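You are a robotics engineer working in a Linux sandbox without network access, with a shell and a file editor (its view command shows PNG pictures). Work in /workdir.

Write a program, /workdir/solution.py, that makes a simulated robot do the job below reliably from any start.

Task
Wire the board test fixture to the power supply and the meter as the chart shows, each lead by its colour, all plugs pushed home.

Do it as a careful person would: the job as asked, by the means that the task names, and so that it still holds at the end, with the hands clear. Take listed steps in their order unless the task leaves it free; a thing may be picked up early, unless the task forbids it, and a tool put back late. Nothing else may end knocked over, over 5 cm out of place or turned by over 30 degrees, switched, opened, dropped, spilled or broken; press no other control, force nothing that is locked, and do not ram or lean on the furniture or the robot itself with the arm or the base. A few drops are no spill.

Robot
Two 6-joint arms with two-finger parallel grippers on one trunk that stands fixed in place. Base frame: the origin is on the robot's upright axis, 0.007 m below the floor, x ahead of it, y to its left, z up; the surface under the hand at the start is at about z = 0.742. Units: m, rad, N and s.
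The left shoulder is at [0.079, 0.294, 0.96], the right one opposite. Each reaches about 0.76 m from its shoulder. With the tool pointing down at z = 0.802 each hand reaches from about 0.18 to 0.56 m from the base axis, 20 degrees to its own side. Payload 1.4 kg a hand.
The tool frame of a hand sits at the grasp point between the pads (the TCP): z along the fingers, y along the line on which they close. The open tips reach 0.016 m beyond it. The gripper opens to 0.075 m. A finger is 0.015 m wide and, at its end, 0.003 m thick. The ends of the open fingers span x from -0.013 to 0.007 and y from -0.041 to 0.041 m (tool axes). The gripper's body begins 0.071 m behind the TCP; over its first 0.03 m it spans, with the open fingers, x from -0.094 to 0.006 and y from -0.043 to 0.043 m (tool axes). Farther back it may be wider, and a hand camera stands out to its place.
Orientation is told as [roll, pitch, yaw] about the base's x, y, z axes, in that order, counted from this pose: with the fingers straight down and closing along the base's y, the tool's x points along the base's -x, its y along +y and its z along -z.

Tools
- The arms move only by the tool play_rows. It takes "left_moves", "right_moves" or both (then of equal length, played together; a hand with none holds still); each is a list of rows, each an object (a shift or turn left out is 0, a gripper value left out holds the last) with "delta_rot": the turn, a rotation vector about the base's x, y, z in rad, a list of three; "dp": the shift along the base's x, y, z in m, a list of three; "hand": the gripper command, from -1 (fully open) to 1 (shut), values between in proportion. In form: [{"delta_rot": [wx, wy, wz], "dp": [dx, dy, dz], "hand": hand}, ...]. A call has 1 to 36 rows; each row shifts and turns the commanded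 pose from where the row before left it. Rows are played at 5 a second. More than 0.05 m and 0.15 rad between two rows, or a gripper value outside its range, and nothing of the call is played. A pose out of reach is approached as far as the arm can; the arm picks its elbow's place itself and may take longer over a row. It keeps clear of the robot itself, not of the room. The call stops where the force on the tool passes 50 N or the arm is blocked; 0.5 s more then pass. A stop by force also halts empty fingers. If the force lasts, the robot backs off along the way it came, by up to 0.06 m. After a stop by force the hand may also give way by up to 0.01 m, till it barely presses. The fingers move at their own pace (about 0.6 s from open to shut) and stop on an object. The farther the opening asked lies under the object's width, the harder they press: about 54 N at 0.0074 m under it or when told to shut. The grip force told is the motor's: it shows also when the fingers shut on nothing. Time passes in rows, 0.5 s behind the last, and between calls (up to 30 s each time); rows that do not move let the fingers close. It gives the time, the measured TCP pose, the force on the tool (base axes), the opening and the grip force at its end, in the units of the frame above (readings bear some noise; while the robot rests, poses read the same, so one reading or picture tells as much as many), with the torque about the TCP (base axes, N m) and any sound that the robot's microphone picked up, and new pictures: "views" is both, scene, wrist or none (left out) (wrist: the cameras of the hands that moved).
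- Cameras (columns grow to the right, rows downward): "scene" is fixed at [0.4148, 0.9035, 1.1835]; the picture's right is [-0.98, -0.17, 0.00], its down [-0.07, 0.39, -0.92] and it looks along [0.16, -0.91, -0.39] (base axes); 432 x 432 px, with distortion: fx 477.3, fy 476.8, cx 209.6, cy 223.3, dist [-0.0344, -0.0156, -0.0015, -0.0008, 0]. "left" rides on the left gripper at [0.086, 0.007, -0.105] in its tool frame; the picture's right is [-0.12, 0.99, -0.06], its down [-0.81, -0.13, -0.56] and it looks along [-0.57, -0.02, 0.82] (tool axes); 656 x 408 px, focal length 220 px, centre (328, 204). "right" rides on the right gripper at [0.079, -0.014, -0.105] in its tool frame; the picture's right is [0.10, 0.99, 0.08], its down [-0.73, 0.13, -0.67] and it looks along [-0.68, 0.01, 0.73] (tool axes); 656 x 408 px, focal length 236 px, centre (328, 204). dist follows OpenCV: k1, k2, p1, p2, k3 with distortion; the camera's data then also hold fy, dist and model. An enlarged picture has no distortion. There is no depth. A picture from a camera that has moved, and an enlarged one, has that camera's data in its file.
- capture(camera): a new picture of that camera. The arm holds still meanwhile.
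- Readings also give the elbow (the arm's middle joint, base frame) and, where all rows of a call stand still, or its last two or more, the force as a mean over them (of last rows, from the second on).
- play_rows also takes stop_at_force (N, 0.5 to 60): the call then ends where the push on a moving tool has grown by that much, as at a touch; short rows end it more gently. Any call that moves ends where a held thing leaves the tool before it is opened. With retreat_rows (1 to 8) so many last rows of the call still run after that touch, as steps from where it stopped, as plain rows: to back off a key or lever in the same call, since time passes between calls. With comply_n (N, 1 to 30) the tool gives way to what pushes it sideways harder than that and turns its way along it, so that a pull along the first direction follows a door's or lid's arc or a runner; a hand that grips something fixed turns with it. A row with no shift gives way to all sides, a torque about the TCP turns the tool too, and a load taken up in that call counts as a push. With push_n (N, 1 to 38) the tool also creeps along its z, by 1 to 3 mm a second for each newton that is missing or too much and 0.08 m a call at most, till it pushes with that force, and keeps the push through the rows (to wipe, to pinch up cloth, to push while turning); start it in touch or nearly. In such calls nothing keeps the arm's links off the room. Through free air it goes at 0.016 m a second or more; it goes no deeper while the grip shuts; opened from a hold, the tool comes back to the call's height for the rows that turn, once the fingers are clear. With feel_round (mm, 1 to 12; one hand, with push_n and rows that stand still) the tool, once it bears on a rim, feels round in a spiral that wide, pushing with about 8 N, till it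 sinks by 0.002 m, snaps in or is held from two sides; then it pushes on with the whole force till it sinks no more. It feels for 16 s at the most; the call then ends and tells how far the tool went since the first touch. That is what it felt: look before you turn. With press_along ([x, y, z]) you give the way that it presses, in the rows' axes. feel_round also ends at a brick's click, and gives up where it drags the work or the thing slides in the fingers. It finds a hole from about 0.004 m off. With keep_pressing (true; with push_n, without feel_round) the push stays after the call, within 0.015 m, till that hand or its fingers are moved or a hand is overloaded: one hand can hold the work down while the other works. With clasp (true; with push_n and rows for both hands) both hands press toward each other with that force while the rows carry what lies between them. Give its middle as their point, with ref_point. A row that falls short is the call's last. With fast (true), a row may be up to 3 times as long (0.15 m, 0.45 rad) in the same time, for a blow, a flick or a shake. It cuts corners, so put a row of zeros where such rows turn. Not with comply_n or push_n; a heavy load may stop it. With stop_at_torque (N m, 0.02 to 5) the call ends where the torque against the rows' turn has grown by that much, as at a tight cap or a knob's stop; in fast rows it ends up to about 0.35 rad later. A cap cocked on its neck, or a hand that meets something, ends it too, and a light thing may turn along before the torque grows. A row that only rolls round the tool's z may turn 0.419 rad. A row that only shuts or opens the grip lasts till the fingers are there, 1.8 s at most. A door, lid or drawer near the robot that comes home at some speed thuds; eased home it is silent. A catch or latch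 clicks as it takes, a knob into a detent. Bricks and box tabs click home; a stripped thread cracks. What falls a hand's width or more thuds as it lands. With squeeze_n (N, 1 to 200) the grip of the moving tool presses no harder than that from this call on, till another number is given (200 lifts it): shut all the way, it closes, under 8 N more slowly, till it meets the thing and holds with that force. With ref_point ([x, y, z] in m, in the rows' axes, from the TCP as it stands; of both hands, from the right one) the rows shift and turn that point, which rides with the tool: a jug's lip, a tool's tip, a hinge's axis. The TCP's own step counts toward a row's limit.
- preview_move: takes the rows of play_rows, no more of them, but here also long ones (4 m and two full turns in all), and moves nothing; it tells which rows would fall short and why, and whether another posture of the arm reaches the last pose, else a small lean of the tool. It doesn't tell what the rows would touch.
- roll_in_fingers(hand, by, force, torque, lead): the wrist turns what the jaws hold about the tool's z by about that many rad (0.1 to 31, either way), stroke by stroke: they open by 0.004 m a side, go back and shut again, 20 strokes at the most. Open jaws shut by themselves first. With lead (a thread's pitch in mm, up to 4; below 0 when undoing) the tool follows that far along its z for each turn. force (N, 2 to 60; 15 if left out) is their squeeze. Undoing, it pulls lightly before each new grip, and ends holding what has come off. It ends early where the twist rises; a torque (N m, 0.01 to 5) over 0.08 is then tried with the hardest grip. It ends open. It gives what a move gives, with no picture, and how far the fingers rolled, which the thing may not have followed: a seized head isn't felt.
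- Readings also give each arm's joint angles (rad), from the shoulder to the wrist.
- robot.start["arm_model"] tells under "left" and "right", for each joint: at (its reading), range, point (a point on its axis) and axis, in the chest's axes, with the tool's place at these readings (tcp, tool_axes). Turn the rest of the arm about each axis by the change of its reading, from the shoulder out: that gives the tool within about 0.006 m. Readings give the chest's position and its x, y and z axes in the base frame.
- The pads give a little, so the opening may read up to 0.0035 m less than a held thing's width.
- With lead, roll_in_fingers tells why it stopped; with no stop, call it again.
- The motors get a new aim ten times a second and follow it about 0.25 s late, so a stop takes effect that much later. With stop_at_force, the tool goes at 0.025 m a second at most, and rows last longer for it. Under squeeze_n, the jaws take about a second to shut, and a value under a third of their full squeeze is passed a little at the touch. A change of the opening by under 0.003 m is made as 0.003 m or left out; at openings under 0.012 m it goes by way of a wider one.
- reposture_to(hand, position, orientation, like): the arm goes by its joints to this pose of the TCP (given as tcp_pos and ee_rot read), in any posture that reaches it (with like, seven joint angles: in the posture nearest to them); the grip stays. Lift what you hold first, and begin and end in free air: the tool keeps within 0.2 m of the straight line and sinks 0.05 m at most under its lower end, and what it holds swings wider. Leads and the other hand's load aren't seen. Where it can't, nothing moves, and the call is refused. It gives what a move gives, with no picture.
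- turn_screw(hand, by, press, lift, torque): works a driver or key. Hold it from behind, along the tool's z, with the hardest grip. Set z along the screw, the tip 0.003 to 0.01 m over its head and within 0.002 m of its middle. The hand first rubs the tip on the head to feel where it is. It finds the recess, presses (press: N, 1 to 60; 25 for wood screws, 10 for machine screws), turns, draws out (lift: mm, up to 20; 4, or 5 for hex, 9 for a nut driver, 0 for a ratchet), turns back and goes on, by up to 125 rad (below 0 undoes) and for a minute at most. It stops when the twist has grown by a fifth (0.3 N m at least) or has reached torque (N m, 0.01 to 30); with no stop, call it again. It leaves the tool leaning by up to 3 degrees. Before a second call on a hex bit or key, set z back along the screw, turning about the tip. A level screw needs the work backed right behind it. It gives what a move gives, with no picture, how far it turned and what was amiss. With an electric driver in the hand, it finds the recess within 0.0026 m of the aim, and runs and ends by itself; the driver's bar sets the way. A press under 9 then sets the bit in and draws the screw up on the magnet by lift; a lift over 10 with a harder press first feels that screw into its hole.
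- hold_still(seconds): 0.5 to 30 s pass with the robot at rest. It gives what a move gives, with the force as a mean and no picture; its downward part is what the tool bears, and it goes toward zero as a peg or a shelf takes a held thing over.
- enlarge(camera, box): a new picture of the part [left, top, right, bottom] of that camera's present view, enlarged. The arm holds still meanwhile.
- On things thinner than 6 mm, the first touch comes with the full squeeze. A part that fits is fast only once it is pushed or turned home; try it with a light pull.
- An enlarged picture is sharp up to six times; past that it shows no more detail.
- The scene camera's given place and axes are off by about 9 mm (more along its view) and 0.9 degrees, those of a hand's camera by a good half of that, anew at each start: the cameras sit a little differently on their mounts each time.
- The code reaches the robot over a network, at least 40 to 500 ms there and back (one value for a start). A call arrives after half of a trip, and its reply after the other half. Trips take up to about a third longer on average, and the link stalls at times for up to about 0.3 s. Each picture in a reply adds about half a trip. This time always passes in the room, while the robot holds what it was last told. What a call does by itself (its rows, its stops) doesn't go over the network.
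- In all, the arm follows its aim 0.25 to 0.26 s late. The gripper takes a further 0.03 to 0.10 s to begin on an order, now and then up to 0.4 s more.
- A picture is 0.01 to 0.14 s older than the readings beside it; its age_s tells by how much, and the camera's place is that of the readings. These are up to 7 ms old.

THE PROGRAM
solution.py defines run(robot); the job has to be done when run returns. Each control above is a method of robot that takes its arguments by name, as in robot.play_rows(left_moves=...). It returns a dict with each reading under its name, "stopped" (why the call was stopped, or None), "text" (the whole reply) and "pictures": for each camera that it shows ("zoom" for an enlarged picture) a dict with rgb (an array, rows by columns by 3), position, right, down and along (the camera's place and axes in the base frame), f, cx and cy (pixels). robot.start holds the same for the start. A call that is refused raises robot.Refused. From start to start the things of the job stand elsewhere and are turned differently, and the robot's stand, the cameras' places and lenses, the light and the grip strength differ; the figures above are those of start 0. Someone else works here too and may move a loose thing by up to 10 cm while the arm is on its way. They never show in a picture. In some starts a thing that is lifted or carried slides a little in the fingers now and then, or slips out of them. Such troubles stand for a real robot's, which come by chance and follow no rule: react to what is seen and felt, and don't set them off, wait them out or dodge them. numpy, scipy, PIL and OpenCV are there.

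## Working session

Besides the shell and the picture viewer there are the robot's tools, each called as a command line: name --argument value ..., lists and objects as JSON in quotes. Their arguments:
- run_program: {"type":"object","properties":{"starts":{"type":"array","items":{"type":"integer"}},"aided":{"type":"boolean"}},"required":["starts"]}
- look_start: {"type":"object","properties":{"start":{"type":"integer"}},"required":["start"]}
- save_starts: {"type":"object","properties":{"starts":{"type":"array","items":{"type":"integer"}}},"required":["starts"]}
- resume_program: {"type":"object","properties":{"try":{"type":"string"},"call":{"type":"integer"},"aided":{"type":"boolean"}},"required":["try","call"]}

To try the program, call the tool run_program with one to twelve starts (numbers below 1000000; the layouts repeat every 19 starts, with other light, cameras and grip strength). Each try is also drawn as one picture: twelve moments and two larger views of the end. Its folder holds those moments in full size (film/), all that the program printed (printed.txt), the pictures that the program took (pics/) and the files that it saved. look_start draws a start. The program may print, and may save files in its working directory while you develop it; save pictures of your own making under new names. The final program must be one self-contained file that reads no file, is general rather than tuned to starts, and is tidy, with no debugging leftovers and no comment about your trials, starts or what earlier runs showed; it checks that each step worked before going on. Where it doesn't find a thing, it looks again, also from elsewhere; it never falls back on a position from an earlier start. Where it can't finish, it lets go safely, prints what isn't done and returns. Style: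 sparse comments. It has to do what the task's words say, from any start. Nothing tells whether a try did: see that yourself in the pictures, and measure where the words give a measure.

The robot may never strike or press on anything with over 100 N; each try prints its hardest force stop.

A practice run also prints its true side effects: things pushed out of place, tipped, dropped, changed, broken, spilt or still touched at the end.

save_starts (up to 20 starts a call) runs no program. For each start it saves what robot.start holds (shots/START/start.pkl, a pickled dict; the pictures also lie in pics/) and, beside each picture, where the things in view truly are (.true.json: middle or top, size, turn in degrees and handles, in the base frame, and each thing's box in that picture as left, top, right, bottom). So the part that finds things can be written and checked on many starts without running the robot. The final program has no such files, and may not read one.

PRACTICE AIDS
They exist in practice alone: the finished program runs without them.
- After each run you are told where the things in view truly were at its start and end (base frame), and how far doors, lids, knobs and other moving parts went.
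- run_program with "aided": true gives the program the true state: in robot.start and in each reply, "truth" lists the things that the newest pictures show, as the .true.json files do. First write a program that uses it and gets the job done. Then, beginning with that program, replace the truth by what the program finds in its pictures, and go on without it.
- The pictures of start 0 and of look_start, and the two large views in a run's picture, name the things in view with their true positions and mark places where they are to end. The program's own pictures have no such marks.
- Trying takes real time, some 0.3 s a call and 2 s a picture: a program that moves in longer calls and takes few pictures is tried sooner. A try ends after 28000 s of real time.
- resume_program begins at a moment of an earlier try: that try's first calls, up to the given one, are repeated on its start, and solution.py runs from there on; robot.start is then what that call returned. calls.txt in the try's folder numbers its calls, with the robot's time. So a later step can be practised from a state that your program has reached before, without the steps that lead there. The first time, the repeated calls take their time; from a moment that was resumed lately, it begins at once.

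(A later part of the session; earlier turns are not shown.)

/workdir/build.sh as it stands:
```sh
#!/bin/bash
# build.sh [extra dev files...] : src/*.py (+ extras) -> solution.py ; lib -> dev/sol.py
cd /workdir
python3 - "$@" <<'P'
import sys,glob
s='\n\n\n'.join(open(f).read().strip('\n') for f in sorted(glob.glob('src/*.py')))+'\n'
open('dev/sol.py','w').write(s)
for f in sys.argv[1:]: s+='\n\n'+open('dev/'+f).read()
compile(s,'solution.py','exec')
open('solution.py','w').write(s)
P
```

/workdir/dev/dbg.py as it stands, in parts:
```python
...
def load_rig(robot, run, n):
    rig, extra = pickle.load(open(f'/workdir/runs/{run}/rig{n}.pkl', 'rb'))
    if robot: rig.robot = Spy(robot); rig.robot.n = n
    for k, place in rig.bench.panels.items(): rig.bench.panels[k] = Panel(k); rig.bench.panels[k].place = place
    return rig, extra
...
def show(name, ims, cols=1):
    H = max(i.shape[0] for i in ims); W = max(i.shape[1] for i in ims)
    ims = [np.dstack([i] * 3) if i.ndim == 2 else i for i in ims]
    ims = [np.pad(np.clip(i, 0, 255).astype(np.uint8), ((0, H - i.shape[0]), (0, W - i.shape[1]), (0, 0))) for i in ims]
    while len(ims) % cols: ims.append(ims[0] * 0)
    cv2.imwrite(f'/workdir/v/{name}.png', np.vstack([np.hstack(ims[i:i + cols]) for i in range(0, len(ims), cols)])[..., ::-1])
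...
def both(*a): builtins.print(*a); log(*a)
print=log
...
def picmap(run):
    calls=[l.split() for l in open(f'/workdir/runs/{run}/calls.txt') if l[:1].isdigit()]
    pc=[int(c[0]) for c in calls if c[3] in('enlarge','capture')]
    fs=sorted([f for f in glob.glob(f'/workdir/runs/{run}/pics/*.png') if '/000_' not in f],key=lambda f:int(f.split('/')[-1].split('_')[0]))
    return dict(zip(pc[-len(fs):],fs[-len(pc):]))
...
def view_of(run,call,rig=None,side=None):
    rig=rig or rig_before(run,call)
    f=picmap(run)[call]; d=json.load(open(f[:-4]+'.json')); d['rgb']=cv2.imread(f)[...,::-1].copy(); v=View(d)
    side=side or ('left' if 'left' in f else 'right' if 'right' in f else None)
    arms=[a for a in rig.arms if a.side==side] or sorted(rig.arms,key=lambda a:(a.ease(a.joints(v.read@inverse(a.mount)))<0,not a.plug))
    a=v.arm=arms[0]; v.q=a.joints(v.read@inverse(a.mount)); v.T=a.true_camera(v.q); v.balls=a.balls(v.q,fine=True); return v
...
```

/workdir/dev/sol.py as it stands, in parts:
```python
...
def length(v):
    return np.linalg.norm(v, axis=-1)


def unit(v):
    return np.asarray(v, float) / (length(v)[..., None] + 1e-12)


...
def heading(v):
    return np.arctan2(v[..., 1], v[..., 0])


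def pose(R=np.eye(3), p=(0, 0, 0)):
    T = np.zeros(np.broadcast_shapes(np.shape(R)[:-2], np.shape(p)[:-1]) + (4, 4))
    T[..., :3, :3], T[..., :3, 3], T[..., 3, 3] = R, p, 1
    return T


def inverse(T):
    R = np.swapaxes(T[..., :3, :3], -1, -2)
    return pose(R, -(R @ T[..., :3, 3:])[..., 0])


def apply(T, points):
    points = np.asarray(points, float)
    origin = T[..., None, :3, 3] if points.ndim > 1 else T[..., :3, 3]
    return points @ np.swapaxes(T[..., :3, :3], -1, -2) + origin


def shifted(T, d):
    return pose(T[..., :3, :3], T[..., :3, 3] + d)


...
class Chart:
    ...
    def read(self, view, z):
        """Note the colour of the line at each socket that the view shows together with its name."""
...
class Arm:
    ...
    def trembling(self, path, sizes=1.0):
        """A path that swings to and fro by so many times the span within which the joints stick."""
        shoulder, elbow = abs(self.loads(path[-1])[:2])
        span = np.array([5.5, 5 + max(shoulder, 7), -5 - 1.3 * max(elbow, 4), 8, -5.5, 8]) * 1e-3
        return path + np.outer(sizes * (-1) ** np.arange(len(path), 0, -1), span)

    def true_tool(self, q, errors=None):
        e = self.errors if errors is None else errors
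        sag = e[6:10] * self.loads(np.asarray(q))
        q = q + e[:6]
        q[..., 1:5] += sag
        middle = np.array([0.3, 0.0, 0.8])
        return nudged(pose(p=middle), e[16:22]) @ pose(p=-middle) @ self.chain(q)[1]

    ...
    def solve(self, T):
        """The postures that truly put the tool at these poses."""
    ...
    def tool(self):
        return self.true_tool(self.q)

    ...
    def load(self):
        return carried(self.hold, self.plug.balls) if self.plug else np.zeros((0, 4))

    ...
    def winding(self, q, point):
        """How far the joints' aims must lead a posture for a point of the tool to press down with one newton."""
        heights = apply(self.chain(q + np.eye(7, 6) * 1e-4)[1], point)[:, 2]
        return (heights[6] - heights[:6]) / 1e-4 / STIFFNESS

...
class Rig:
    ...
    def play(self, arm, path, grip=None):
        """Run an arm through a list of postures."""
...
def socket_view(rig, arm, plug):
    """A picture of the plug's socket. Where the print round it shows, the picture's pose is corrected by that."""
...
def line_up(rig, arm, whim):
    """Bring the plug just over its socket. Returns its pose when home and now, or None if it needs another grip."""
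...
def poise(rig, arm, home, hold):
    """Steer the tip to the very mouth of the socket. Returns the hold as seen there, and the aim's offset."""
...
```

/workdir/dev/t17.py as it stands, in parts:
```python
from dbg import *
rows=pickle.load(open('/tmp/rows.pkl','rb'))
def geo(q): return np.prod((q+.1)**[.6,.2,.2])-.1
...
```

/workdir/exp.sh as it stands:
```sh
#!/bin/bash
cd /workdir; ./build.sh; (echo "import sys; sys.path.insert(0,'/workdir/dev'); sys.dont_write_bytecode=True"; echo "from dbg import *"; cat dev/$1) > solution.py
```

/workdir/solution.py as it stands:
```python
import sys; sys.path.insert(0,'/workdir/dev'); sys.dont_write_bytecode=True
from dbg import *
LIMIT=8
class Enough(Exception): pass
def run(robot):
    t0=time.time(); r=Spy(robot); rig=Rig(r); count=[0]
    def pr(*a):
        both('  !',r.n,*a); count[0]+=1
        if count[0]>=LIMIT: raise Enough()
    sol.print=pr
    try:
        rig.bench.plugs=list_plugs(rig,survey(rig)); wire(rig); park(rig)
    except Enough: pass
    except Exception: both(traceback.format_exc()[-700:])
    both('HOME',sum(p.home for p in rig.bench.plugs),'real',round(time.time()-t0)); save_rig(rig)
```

View /workdir/v/a.png

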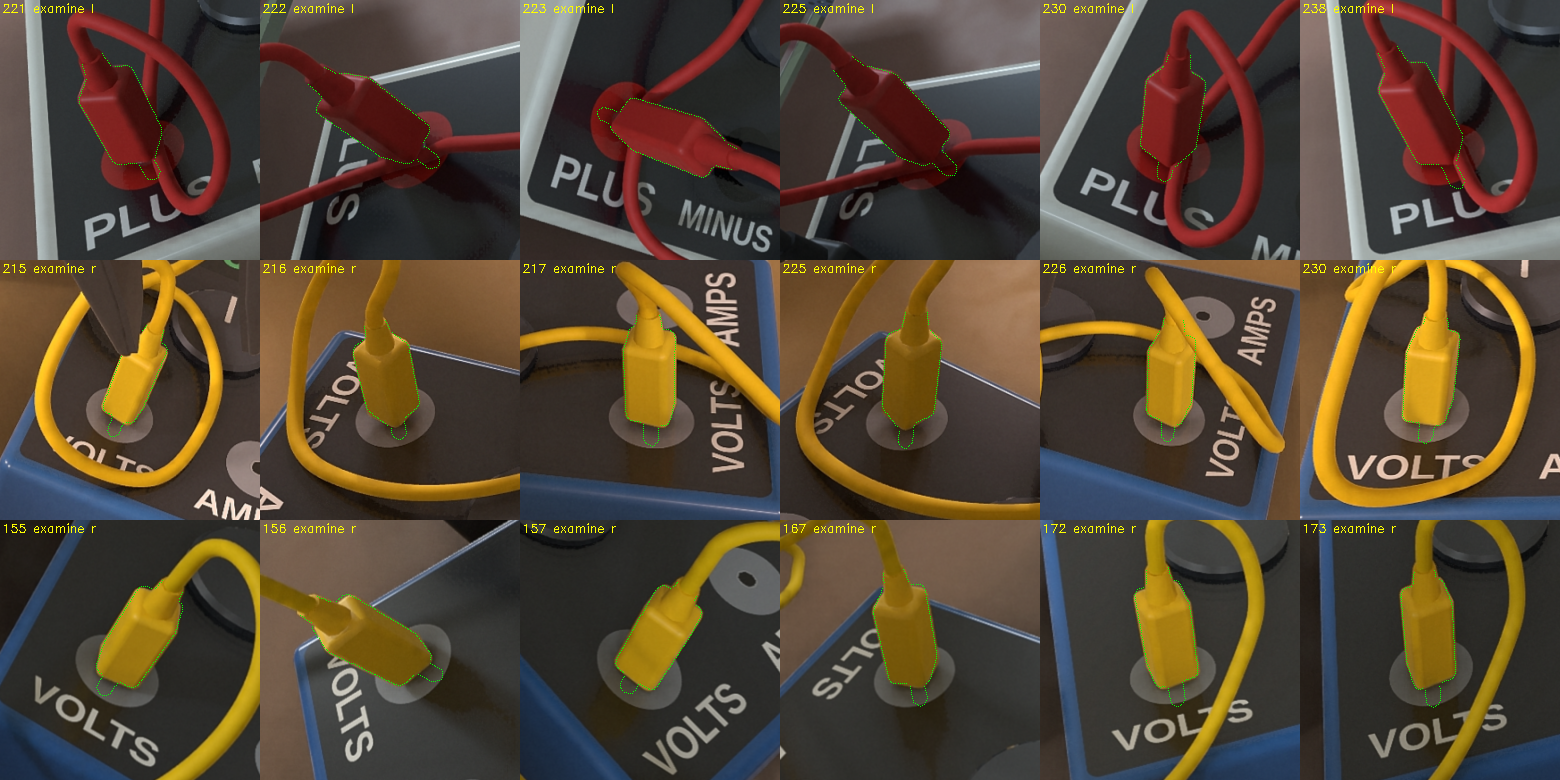

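```bash
cd /workdir; cat > dev/e17.py <<'E'
def tr(rig,tag,colour='black'):
    c=rig.robot.r.capture(camera='scene'); T=c['truth']; a=[a for a in rig.arms if a.plug][0]
    P=min([t for t in T if t['name']==colour+' plug'],key=lambda t:length(np.array(t['centre'])-a.tool[:3,3]),default={}); F=([t for t in T if 'fixture' in t['name']]or[{}])[0]
    both(tag,P.get('centre'),P.get('yaw'),P.get('tilt'),'F',F.get('centre'),F.get('yaw'),F.get('tilt'),'tool',(a.tool[:3,3]*1e3).round(1),round(heading(a.tool[:3,1])/DEG),a.force,rig.heard)
def run(robot):
    rig,_=load_rig(robot,'052_start55',326)
    arm=[a for a in rig.arms if a.plug][0]; plug=arm.plug
    home,T=line_up(rig,arm,0); hold=inverse(arm.tool)@T
    hold,offset=poise(rig,arm,home,hold); tip=apply(hold,plug.metal*UP)
    def depth(): return apply(inverse(home)@arm.tool,tip)[2]
    def press(depths,forces,twists=0):
        H=shifted(home,offset+np.outer(plug.metal-depths,UP))@pose(rz(twists*DEG+np.zeros(len(forces))))
        q=arm.solve(H@inverse(hold))+np.zeros((len(forces),1))
        rig.play(arm,arm.trembling(np.array([x+f*arm.winding(x,tip) for x,f in zip(q,forces)]),np.r_[np.ones(len(q)-1),0]))
    press(np.maximum(np.array([-1,0,1,1,1,1])*MM,depth()),[0,0,1,2,3,3]); tr(rig,'3')
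    for f in (7,12,17,21): press(min(depth()+MM,plug.metal+FLEX*f),[f-2]+[f]*4); tr(rig,f)
    socket_view(rig,arm,plug)
    for a,b in ((0,10),(10,-10),(-10,25),(25,-25),(-25,0)):
        press(depth(),[19]*8,np.linspace(a,b,8)); tr(rig,f'tw{b}')
    socket_view(rig,arm,plug)
    d=depth(); press(np.linspace(d,d-2*MM,6),19*np.linspace(.9,0,6)**2); tr(rig,'0')
    for f in (-2,-4,-6,-8,-10,-12):
        press(depth(),[f]*5); tr(rig,f)
        if depth()<2*MM: break
    socket_view(rig,arm,plug); press(depth(),[0]*3)
E
./exp.sh e17.py
```

```text
(no output)
```

resume_program --try "052_start55" --call 326 --aided true

```text
start 55: the program ran to its end; ended at 630 s after 51 calls; force stops 0; side effects: tr black lead a is still touched; tr black lead is still touched; picture: runs/053_start55/film.png
truly, at the start (base frame, m): red test lead middle [0.31, 0.5, 0.734]; red plug middle [0.176, 0.46, 0.735], turned 117.0 degrees; red plug middle [0.233, 0.516, 0.735], turned 38.0 degrees; black test lead middle [0.555, 0.343, 0.732]; black plug middle [0.423, 0.361, 0.735], turned 75.0 degrees; black plug middle [0.446, 0.429, 0.735], turned 61.0 degrees; white test lead middle [0.315, -0.275, 0.732]; white plug middle [0.209, -0.216, 0.733], turned 57.0 degrees; yellow test lead middle [0.517, -0.402, 0.733]; yellow plug middle [0.385, -0.367, 0.735], turned 82.0 degrees; yellow plug middle [0.415, -0.352, 0.735], turned 35.0 degrees; bench meter middle [0.333, -0.117, 0.753], turned -84.0 degrees; bench power supply middle [0.378, 0.252, 0.757], turned -90.0 degrees; board test fixture middle [0.311, 0.052, 0.748], turned -89.0 degrees; wiring chart middle [0.578, 0.069, 0.855], turned -90.0 degrees
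truly, at the end (base frame, m): red test lead middle [0.31, 0.5, 0.734]; red plug middle [0.176, 0.46, 0.735], turned 117.0 degrees; red plug middle [0.233, 0.516, 0.735], turned 38.0 degrees; black test lead middle [0.286, 0.134, 0.807]; black plug middle [0.28, 0.073, 0.79], turned 140.0 degrees; black plug middle [0.33, 0.252, 0.793], turned -8.0 degrees; white test lead middle [0.295, 0.135, 0.802]; white plug middle [0.33, 0.211, 0.795], turned 1.0 degrees; white plug middle [0.28, 0.03, 0.777], turned -176.0 degrees; yellow test lead middle [0.517, -0.402, 0.733]; yellow plug middle [0.385, -0.367, 0.735], turned 82.0 degrees; yellow plug middle [0.415, -0.352, 0.735], turned 35.0 degrees; board test fixture middle [0.311, 0.052, 0.748], turned -89.0 degrees; bench power supply middle [0.378, 0.252, 0.757], turned -90.0 degrees; bench meter middle [0.333, -0.117, 0.753], turned -84.0 degrees; wiring chart middle [0.578, 0.069, 0.855], turned -90.0 degrees
3 [0.281, 0.072, 0.783] 140.0 1 F [0.311, 0.052, 0.748] -89.0 0 tool [292.4  71.  797.9] 141 [0.8 0.1 2.6] 
7 [0.281, 0.072, 0.778] 140.0 1 F [0.311, 0.052, 0.748] -89.0 0 tool [294.   70.  793.1] 140 [0.8 2.1 5.7] 
12 [0.281, 0.072, 0.776] 140.0 1 F [0.311, 0.052, 0.748] -89.0 0 tool [293.   70.1 790.1] 141 [-1.2 -1.   9.4] 
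17 [0.281, 0.072, 0.775] 140.0 1 F [0.311, 0.052, 0.748] -89.0 0 tool [293.5  69.2 788.2] 140 [-1.2 -1.  14.8] 
21 [0.281, 0.072, 0.775] 140.0 1 F [0.311, 0.052, 0.748] -89.0 0 tool [292.4  69.4 787.5] 141 [-0.6 -0.9 19.7] 
tw10 [0.281, 0.072, 0.775] 131.0 1 F [0.311, 0.052, 0.748] -89.0 0 tool [293.2  68.9 787.9] 131 [ 0.4  1.8 18.5] 
tw-10 [0.281, 0.072, 0.775] 149.0 2 F [0.311, 0.052, 0.748] -89.0 0 tool [292.4  70.  787.8] 150 [-1.4 -0.5 19. ] 
tw25 [0.281, 0.072, 0.775] 116.0 1 F [0.311, 0.052, 0.748] -89.0 0 tool [293.5  68.4 787.8] 116 [ 1.6  0.8 19.9] 
tw-25 [0.281, 0.072, 0.775] 164.0 1 F [0.311, 0.052, 0.748] -89.0 0 tool [291.7  71.1 787.7] 165 [-0.9  1.9 20.6] 
tw0 [0.281, 0.072, 0.775] 141.0 1 F [0.311, 0.052, 0.748] -89.0 0 tool [293.2  69.7 787.8] 141 [ 2.1  3.1 20.3] 
0 [0.281, 0.072, 0.775] 140.0 1 F [0.311, 0.052, 0.748] -89.0 0 tool [293.9  70.1 790.9] 141 [-0.8 -1.   0.5] 
-2 [0.281, 0.072, 0.776] 140.0 1 F [0.311, 0.052, 0.748] -89.0 0 tool [293.3  70.3 791.5] 141 [-1.8 -4.  -1.1] 
-4 [0.281, 0.072, 0.776] 140.0 1 F [0.311, 0.052, 0.748] -89.0 0 tool [293.6  70.6 792.5] 141 [ 0.1 -1.8 -0.5] 
-6 [0.281, 0.072, 0.776] 140.0 1 F [0.311, 0.052, 0.748] -89.0 0 tool [292.6  70.9 793.1] 141 [1.1 1.  0.2] 
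-8 [0.281, 0.075, 0.79] 140.0 1 F [0.311, 0.052, 0.748] -89.0 0 tool [295.1  72.6 806.3] 141 [-0.1 -0.9  0.7]
```

```bash
cd /workdir/dev; cat > /tmp/a.py <<'E'
from dbg import *
import re
rows=[]
for d in sorted(glob.glob('/workdir/runs/*/times.txt')):
    run=d.split('/')[-2]
    if run[:3] not in ('032','033','036','046','052'): continue
    T=[l.split() for l in open(d)]; pm=picmap(run); L=open(d.replace('times','log')).read()
    stages=[int(x) for x in re.findall(r'@(\d+)',L)]
    for n in sorted(set(int(x) for x in re.findall(r' @(\d+) \w+ rear',L))):
        nxt=min([s for s in stages if s>n]+[9999])
        ins=[int(t[0]) for t in T if n<int(t[0])<nxt and 'line_up>inspect' in t[8]]; po=[int(t[0]) for t in T if n<int(t[0])<nxt and 'poise>socket_view' in t[8]]
        if not po: continue
        try: rig,_=load_rig(None,run,n)
        except Exception as e: print(run,n,e); continue
        a=[a for a in rig.arms if a.plug][0]; p=a.plug; P=a.tool@a.hold; x=a.tool[:3,0]
        i0=max(i for i in ins if i<po[0])
        v=view_of(run,po[0],rig,a.side); tool=a.true_tool(v.q)
        try: r2,_=load_rig(None,run,nxt); mate=[q for q in r2.bench.plugs if q.socket==p.mate.socket][0].T[:3,3]
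        except Exception: mate=p.mate.T[:3,3]
        dd=unit((mate-tool[:3,3])*[1,1,0]); xx=unit(tool[:3,0]*[1,1,0])
        rows.append(dict(run=run,n=n,name=p.colour[0]+p.socket[0][0],g=-x[2],m=x@unit(p.mate.T[:3,3]-P[:3,3]),a=-a.hold[0,2],st=p.mate.standing,w=xx@dd,f0=pm[max(c for c in pm if c<=n)],f1=pm[i0],f2=pm[po[0]]))
pickle.dump(rows,open('/tmp/rows.pkl','wb')); print(len(rows))
for r in rows:
    if (r['run'][-2:],r['name']) in [('55','bf'),('55','rf'),('48','rs'),('66','rs'),('47','rs'),('47','rf'),('43','ym'),('38','yf'),('52','ws'),('52','ym')]: print(r['run'],r['n'],r['name'],r['st'],*[f"{k}{r[k]:+.2f}" for k in 'gmaw'])
print(np.percentile([[r[k] for k in 'gmaw'] for r in rows],[10,25,50,75,90],axis=0))
E
python3 - < /tmp/a.py
```

```text
157
033_start38 845 yf True g-0.95 m-0.88 a-0.23 w+0.84
036_start43 295 ym False g-0.83 m-0.92 a-0.11 w-0.60
036_start47 806 rs False g-0.41 m-0.50 a-0.15 w+0.94
036_start47 927 rf True g-0.35 m+0.40 a-0.14 w-1.00
046_start48 555 rs False g-0.72 m-0.98 a-0.14 w+0.01
046_start52 170 ws True g+0.08 m-0.42 a-0.24 w-0.23
046_start52 518 ym False g-0.64 m-0.94 a-0.24 w+0.45
052_start55 326 bf True g-0.20 m-0.80 a-0.14 w-0.93
052_start55 761 rf True g-0.95 m-0.99 a-0.26 w+0.50
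052_start66 695 rs False g-0.91 m-1.00 a-0.28 w+0.56
[[-0.885  -0.9612 -0.2853 -0.6999]
 [-0.6958 -0.8633 -0.2636 -0.3599]
 [-0.4421 -0.7141 -0.235   0.1084]
 [-0.1267 -0.4454 -0.1267  0.4939]
 [ 0.1503  0.0307 -0.1144  0.8067]]
```

```bash
cd /workdir/dev; cat > /tmp/m.py <<'E'
from dbg import *
rows=pickle.load(open('/tmp/rows.pkl','rb'))
def im(f,t,s=.4):
    i=cv2.resize(cv2.imread(f)[::-1,::-1,::-1],None,fx=s,fy=s,interpolation=cv2.INTER_AREA); i=np.uint8((i/255.)**.65*255); cv2.putText(i,t,(2,12),0,.42,(255,255,0)); return i
E
cat /tmp/m.py - > /tmp/a.py <<'E'
ims=[]
for r in rows:
    if (r['run'][-2:],r['name']) in [('55','bf'),('55','rf'),('48','rs'),('66','rs'),('47','rs'),('47','rf'),('43','ym'),('38','yf'),('52','ws'),('52','ym')]:
        ims+=[im(r['f0'],f"{r['run'][-2:]}{r['name']} g{r['g']:.1f} m{r['m']:.1f}"),im(r['f1'],f"w{r['w']:.1f}"),im(r['f2'],'')]
show('a',ims,6)
E
python3 - < /tmp/a.py
```

```text
(no output)
```

View /workdir/v/a.png

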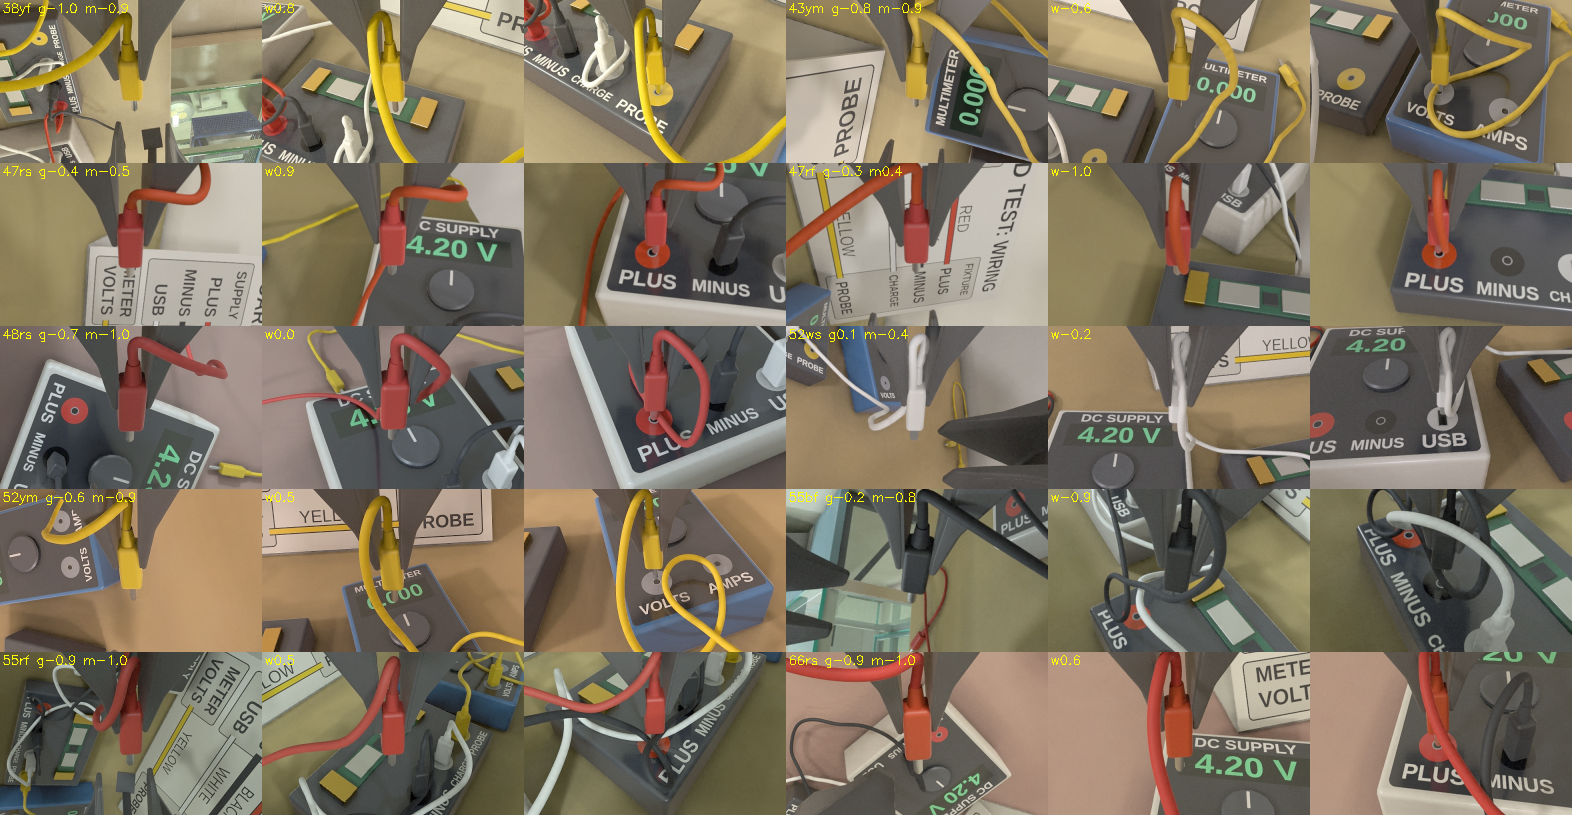

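```bash
cd /workdir/dev; cat /tmp/m.py - > /tmp/a.py <<'E'
rows.sort(key=lambda r:r['w'])
show('a',[im(r['f2'],f"{r['run'][-2:]}{r['name']} w{r['w']:.1f} {'S' if r['st'] else ''}",.3) for r in rows[:64]],8)
E
python3 - < /tmp/a.py
```

```text
(no output)
```

View /workdir/v/a.png

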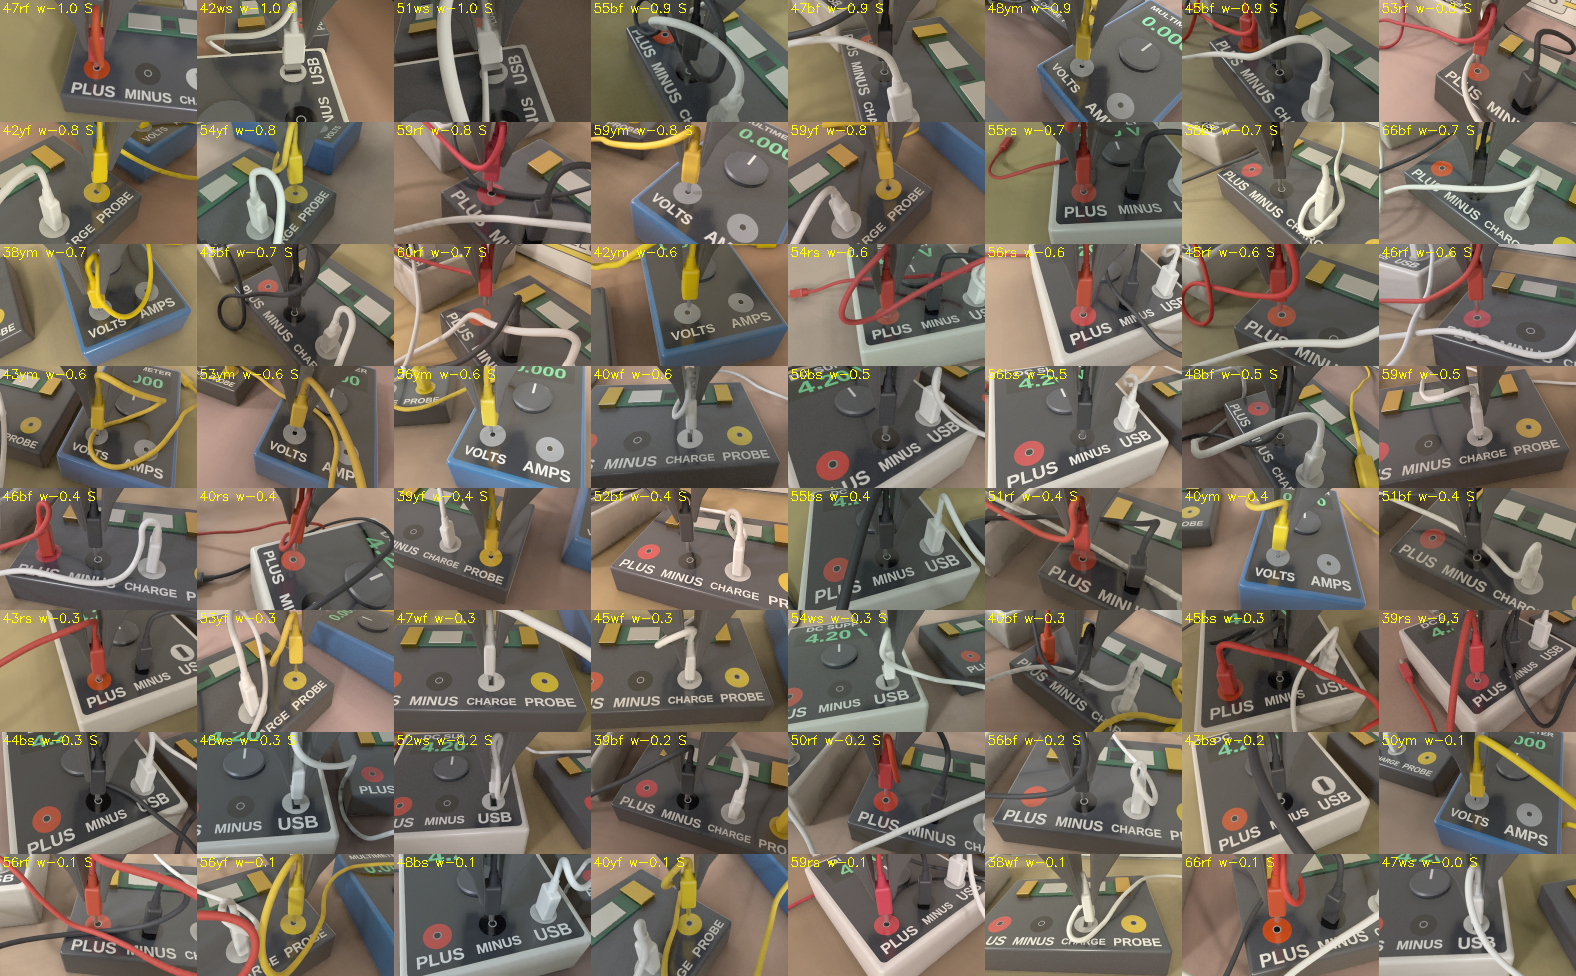

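```bash
cd /workdir; cp -r src src_old5; cat ed.py; cat src/50_bench.py src/38_shape.py
```

```text
def sub(f,a,b,n=1):
    f='/workdir/'+f; s=open(f).read(); assert s.count(a)>=1,(f,a); assert n!=1 or s.count(a)==1,(f,a,s.count(a)); open(f,'w').write(s.replace(a,b))
def cut(f,a,b,new):
    """replace from the start of a up to the start of b (None: end)"""
    f='/workdir/'+f; s=open(f).read(); i=s.index(a); j=len(s) if b is None else s.index(b,i+1); open(f,'w').write(s[:i]+new+s[j:])
# ---------------------------------------------------------------- the bench

class Bench:
    """The table's height, the instruments on it, and the sightings that also calibrate the arms."""

    def __init__(self, arms, space):
        self.arms, self.space = arms, space
        self.chart = Chart()
        self.table = None
        self.z, self.scale = 0.735, 1.015
        self.panels = {name: Panel(name) for name in CASES}
        self.sightings, self.plugs, self.cords = [], [], {}

    def placed(self):
        return [panel for panel in self.panels.values() if panel.place is not None]

    def row(self):
        """A frame in the middle of the row of instruments: x along it to the right, y to the back."""
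        places = np.array([panel.place[:2] for panel in self.placed()])
        along = np.linalg.svd(places - places.mean(axis=0))[2][0]
        along *= np.sign(sum(np.cos(heading(along) - panel.place[2]) for panel in self.placed()))
        return pose(rz(heading(along)), np.r_[places.mean(axis=0), self.z])

    def furnish(self):
        """Enter what is known of the bench among the obstacles."""
        for panel in self.placed():
            width, depth, height = panel.size * self.scale
            T = pose(rz(panel.place[2]), np.r_[panel.place[:2], self.z])
            self.space.put(panel.name, T, (-width / 2, -depth / 2, -0.01), (width / 2, depth / 2, height))
            (x0, x1, y0, y1) = np.array(FITTINGS[panel.name]) * MM * self.scale
            self.space.put((panel.name, "fitting"), T, (x0, y0, height - 0.01), (x1, y1, height + 6 * MM))
        for plug in self.plugs:
            self.space.blocks.pop(plug.socket, None)
            if plug.home:
                self.space.put(plug.socket, plug.T, -plug.size * [0.5, 0.5, 1.4], plug.size * [0.5, 0.5, 0])
        if self.chart.place is not None:
            width, height = np.array([0.22, 0.305]) * self.chart.place[3]
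            T = self.chart.frame(np.r_[self.chart.place[:3], 1], self.z)
            self.space.put("chart", T, (-width, -0.02, -0.02), (width, height, 0.006))
            self.space.put("easel", T, (-width, -0.02, -0.17), (width, 0.6 * height, 0))

    def find_table(self, margin):
        """Find where the table's colour ends, and keep the arms from what stands round it."""
        row, dot = self.row(), 4 * MM
        x, y = np.meshgrid(np.arange(-0.8, 0.8, dot), np.arange(-0.45, 0.25, dot))
        points = apply(row, np.dstack([x, y, 0 * x]))
        total, count = np.zeros(x.shape), np.zeros(x.shape)
        for view, _ in self.sightings:
            plane, size = row @ pose(np.eye(3) * dot, (x[0, 0], y[0, 0], 0)), x.shape[::-1]
            rgb, valid = view.flatten(np.log(blur(np.float32(view.rgb), 0.8) + 8), plane, size)
            valid &= (view.flatten(view.unhidden(), plane, size)[0] > 0) & ~self.space.hides(view.eye, points)
            valid &= (unit(view.eye - points)[..., 2] > 0.4)
            sample = valid & (abs(x) < 0.42) & (abs(y) < 0.12)
            if sample.sum() > 500:
                d = rgb - np.median(rgb[sample], axis=0)
                shade = d.mean(axis=2)
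                total += valid * np.exp(-(length(d - shade[..., None]) / 0.13) ** 2 - (shade / 1.0) ** 2)
                count += valid
        likeness = total / np.maximum(count, 1)

        def edge(along, where, low, high):
            bins = np.int32(np.clip((along[where & (count > 0)] - low) / dot + 5, 0, (high - low) / dot + 10))
            n = np.convolve(np.bincount(bins, minlength=11)[1:-1], np.ones(4), "valid")
            level = np.convolve(np.bincount(bins, likeness[where & (count > 0)], 11)[1:-1], np.ones(4), "valid") / (n + 1)
            step = (level[:-4] - level[4:]) * np.minimum(np.minimum(n[:-4], n[4:]) / 150, 1)
            return step.max(), low + np.argmax(step) * dot

        def outline(yaw):
            u, v = x * np.cos(yaw) + y * np.sin(yaw), y * np.cos(yaw) - x * np.sin(yaw)
            sides = [edge(side * u, v > -0.15, 0.38, 0.62) for side in (-1, 1)]
            return np.array(sides + [edge(-v, abs(u) < 0.45, 0.07, 0.4)])

        yaw = max(np.arange(-20, 20, 0.5) * DEG, key=lambda yaw: (outline(yaw)[:, 0] ** 2).sum())
        steps, edges = outline(yaw).T
        left, right, front = np.where(steps > 0.25, edges, (0.48, 0.48, 0.2))
        T = row @ pose(rz(yaw))
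        self.table = inverse(T), np.array([-left, -front]), np.array([right, 0.35])
        self.space.put("side wall", T, (right - margin, -2, -1), (2, 2, 2))
        self.space.put("back wall", T, (-2, 0.35, -1), (2, 2, 2))
        self.space.put("cabinet", T, (-2, -2, -1), (margin - left - 0.01, 2, 0.112 + margin))

    def inside(self, points):
        """How far points are inside the table's edges."""
        T, low, high = self.table
        p = apply(T, points)[..., :2]
        return np.minimum(p - low, high - p).min(axis=-1)

    def ground(self, points):
        """The height of the table or the instrument under points."""
        z = np.full(np.shape(points)[:-1], self.z)
        for panel in self.placed():
            frame = panel.frame(self)
            z[(abs(apply(np.linalg.inv(frame), points)[..., :2]) < panel.size[:2] / 2).all(axis=-1)] = frame[2, 3]
        return z

    def search(self, view, panel, least=7, share=0.45):
        """Where a view shows a panel, whichever way it is turned; None if it does not."""
        dot = 1.5 * MM
        z = self.z + panel.size[2] * self.scale
        reach = 2.0 * (view.T[2, 3] - z)
        plane = pose(np.eye(3) * dot, np.r_[view.T[:2, 3] - reach, z])
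        flat, valid = view.flatten(np.log(view.grey + 20), plane, (int(2 * reach / dot),) * 2)
        x, y, w, h = cv2.boundingRect(np.uint8(valid))
        if min(w, h) < 150:
            return None
        flat = (blur(flat, 1.0) - blur(flat, 5))[y:y + h, x:x + w]
        flat = flat / np.sqrt(blur(flat ** 2, 8) + 0.01) * valid[y:y + h, x:x + w]
        guesses = []
        for yaw in np.arange(-200, 20, 5) * DEG:
            H = rz(yaw) * self.scale / dot
            H[:, 2] = 70, 70, 1
            model = panel.draw(H, (141, 141))
            scores = cv2.filter2D(flat, -1, blur(model, 1.0) - blur(model, 5), borderType=cv2.BORDER_CONSTANT)
            for _ in range(2):
                _, score, _, at = cv2.minMaxLoc(scores)
                guesses.append((score, np.r_[apply(plane, [at[0] + x, at[1] + y, 0])[:2], yaw]))
                cv2.circle(scores, at, 15, 0, -1)
        guesses = [place for _, place in sorted(guesses, key=lambda guess: -guess[0])[:4]]
        counts = [len(track(view, panel, panel.frame(self, place), 0.012)[0]) for place in guesses]
        return guesses[np.argmax(counts)] if max(counts) >= max(least, share * len(panel.patches)) else None

    def align(self, view, panel, place, point):
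        """How clearly a view shows a panel's print round a point, and the place near this one at which it does."""
        def match(twist):
            frame = panel.frame(self, place + [0, 0, twist])
            centre = apply(frame, point)
            clarity, strength, pixel = register(view, panel, frame, centre, 0.02)
            return strength - abs(twist), clarity, place + np.r_[(view.at_height(pixel, centre[2]) - centre)[:2], twist]

        matches = [match(twist * DEG) for twist in (0, -2, 2)]
        if matches[0][1] < CLEAR or matches[0][0] < max(matches[1][0], matches[2][0]):
            matches += [match(twist * DEG) for twist in (-12, -9, -7, -5, -3.5, -1, 1, 3.5, 5, 7, 9, 12)]
        return max(matches, key=lambda match: match[0])[1:]

    def follow(self, view, panel, point):
        """Take note if the view shows that a panel has moved. False if it does not show the panel."""
        clarity, place = self.align(view, panel, panel.place, point)
        if clarity < CLEAR:
            place = self.search(view, panel, 4, 0.25)
            if place is not None:
                clarity, place = self.align(view, panel, place, point)
        if clarity >= CLEAR and length((place - panel.place) * [1, 1, 0.15]) > 4.5 * MM:
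            for plug in self.plugs:
                if plug.standing and plug.socket[0] == panel.name:
                    plug.T = panel.frame(self, place) @ np.linalg.inv(panel.frame(self)) @ plug.T
            panel.place = place
            self.furnish()
        return clarity >= CLEAR

    def loops(self):
        """Balls round the arches that the leads make over their sockets."""
        return np.reshape([np.r_[plug.T[:3, 3] + 0.04 * UP, 0.048] for plug in self.plugs if plug.home], (-1, 4))

    def seat(self, plug):
        """The plug's pose when it is home."""
        panel = self.panels[plug.socket[0]]
        return pose(rz(panel.place[2]) @ DOWN, apply(panel.frame(self), panel.sockets[plug.socket[1]]))

    def stretch(self, plug):
        """How far from the lead's other end a plug has to go on the way to its socket."""
        return length((self.seat(plug) - plug.mate.T)[:3, 3] + 0.1 * UP) + 0.02

    def sight(self, view, slack):
        """The print of every placed panel that the view shows, as name: (points, pixels)."""
        seen = {panel.name: track(view, panel, panel.frame(self), slack) for panel in self.placed()}
        return {name: match for name, match in seen.items() if len(match[0]) >= 5}

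    def points_of(self, seen, frames):
        return np.vstack([apply(frames[name], points) for name, (points, _) in seen.items()])

    def whitener(self, view, points):
        """Weights for a view's pixel errors that allow for the play in the arm's joints."""
        at = view.project(points)
        play = [nudged(view.T, d) for d in np.diag(np.repeat([0.4 * MM, 0.0015], 3))]
        play += [view.T @ inverse(view.arm.true_camera(view.q)) @ view.arm.true_camera(view.q + d)
                 for d in np.diag([0.003, 0, 0, 0.002, 0.002, 0.003])]
        J = np.array([(view.project(points, T) - at).ravel() for T in play])
        return np.linalg.inv(np.linalg.cholesky(J.T @ J + np.eye(at.size) * 0.15 ** 2 * view.f / 240))

    def adjust(self):
        """Fit the arms' errors, the table's height, the scale and the instruments' places to all sightings."""
        panels = self.placed()
        sightings = [(view, seen) for view, seen in self.sightings if seen]
        frames = {panel.name: panel.frame(self) for panel in panels}
        weights = [self.whitener(view, self.points_of(seen, frames)) for view, seen in sightings]
        pixels = [np.vstack([uv for _, uv in seen.values()]) for _, seen in sightings]
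        postures = np.array([view.q for view, _ in sightings])
        places = np.ravel([panel.place for panel in panels])
        mean = np.r_[ERROR_MEAN, ERROR_MEAN, 0.735, 1.015, places]
        spread = np.r_[ERROR_SPREAD, ERROR_SPREAD, 0.015, 0.03, [0.05, 0.05, 0.2] * len(panels)]

        def misfits(z):
            x = mean + z * spread
            self.z, self.scale = x[44:46]
            for i, arm in enumerate(self.arms):
                arm.errors = x[22 * i:22 * i + 22]
            for i, panel in enumerate(panels):
                panel.place = x[46 + 3 * i:49 + 3 * i]
                frames[panel.name] = panel.frame(self)
            cameras = {arm: arm.true_camera(postures) for arm in self.arms}
            return [weights[i] @ (view.project(self.points_of(seen, frames), cameras[view.arm][i]) - pixels[i]).ravel()
                    for i, (view, seen) in enumerate(sightings)]

        def errors(z):
            prints = [e / (1 + np.mean(e ** 2) / 3) ** 0.3 for e in misfits(z)]
            tips = [(arm.lens.project(TIPS, arm.true_mount()) - arm.tips) / 0.5 for arm in self.arms if arm.tips is not None]
            return np.concatenate(prints + tips + [z])

        now = np.r_[self.arms[0].errors, self.arms[1].errors, self.z, self.scale, places]
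        left = misfits(least_squares(errors, (now - mean) / spread, max_nfev=12, ftol=1e-4).x)
        for view, _ in self.sightings:
            view.T = view.arm.true_camera(view.q)
        return np.array([np.sqrt(np.mean(e ** 2)) for e in left])
# ---------------------------------------------------------------- shapes

# A finger's sections in the tool's frame: z, x of its slanting back, thickness. Its straight edge is at x = 6 mm.
FINGER = np.array([(-49, -94, 22), (-42, -75, 19), (-28, -50, 13), (-10, -31, 7), (16, -5, 3)]) * MM
TIPS = np.array([4.6, 0, 16]) * MM
IDLE = 16 * MM
PALM = np.array([(x, y, -74, 16) for x in (-84, -58, -32, -6) for y in (-33, -11, 11, 33)]
                + [(-44, 0, z, 32) for z in (-105, -135, -170)] + [(-82, 0, -96, 20)]) * MM


def finger_balls(pitch):
    """Balls that fill a finger whose pad lies at y = 0, no closer together than the pitch."""
    balls, z = [], 14.4 * MM
    while z > -64 * MM:
        back, thickness = (np.interp(z, FINGER[:, 0], FINGER[:, i]) for i in (1, 2))
        r = thickness / 2
        step = max(1.2 * r, pitch)
        first, last = back + 1.3 * r, 6 * MM - r
        balls += [(x, r, z, r) for x in np.linspace(first, last, int((last - first) / step) + 2)]
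        z -= step
    return np.array(balls)


FINGER_BALLS = {False: finger_balls(16 * MM), True: finger_balls(3 * MM)}


def carried(T, balls):
    centres = apply(T, balls[:, :3])
    return np.concatenate([centres, np.broadcast_to(balls[:, 3:], centres.shape[:-1] + (1,))], axis=-1)


def strung(a, b, shares, radius):
    """Balls along the lines from a to b."""
    centres = a[..., None, :] + (b - a)[..., None, :] * np.reshape(shares, (-1, 1))
    return np.concatenate([centres, np.full(centres.shape[:-1] + (1,), radius)], axis=-1)


def apart(a, b):
    """The least gap between two sets of balls; either may come as a stack of sets."""
    a, b = np.float32(a), np.float32(b)
    p, q = a[..., :3], np.swapaxes(b[..., :3], -1, -2)
    squares = (p * p).sum(axis=-1, keepdims=True) + (q * q).sum(axis=-2, keepdims=True) - 2 * p @ q
    return (np.sqrt(np.maximum(squares, 0)) - 1.15 * (a[..., 3:] + b[..., None, :, 3])).min(axis=(-1, -2), initial=1)


def screened(eye, points, balls):
    """Which of the points the balls hide from the eye."""
    rays, centres = points - eye, balls[:, :3] - eye
    along = unit(rays) @ centres.T
    inside = length(centres) ** 2 - along ** 2 < (balls[:, 3] * 1.1 + 0.5 * MM) ** 2
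    return (inside & (along > 0.02) & (along < length(rays)[..., None])).any(axis=-1)


class Space:
    """What the arms must keep off: a level floor and named blocks."""

    def __init__(self, floor):
        self.floor, self.blocks = floor, {}
        self.put("yoke", pose(), (-0.1, -0.44, 0.795), (0.156, 0.44, 0.848))
        self.put("trunk", pose(), (-0.1, -0.1, 0.0), (0.08, 0.1, 1.8))
        for y in (-0.3, 0.3):
            self.put(("shoulder", y), pose(p=(0.06, y, 0)), (-0.04, -0.04, 0.8), (0.045, 0.04, 0.99))

    def put(self, name, T, low, high):
        self.blocks[name] = inverse(T @ pose(p=np.add(low, high) / 2)), np.subtract(high, low) / 2

    def distance(self, points, floor=True):
        flat = np.float32(points).reshape(-1, 3).T
        least = flat[2] - np.float32(self.floor * floor)
        for T, half in self.blocks.values():
            d = abs(np.float32(T[:3, :3]) @ flat + np.float32(T[:3, 3:])) - np.float32(half)[:, None]
            least = np.minimum(least, np.sqrt((np.maximum(d, 0) ** 2).sum(axis=0)) + np.minimum(d.max(axis=0), 0))
        return least.reshape(np.shape(points)[:-1])

    def clearance(self, balls):
        return (self.distance(balls[..., :3]) - 1.15 * balls[..., 3]).min(axis=-1)

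    def hides(self, eye, points):
        """Which of the points the blocks hide from the eye."""
        hidden = np.zeros(np.shape(points)[:-1], bool)
        for T, half in self.blocks.values():
            start = apply(T, eye)
            way = apply(T, points) - start + 1e-9
            a, b = (-half - start) / way, (half - start) / way
            enter, leave = np.minimum(a, b).max(axis=-1), np.maximum(a, b).min(axis=-1)
            hidden |= (enter < leave) & (enter > 0) & (leave < 1)
        return hidden


BODY = Space(0.0)
```

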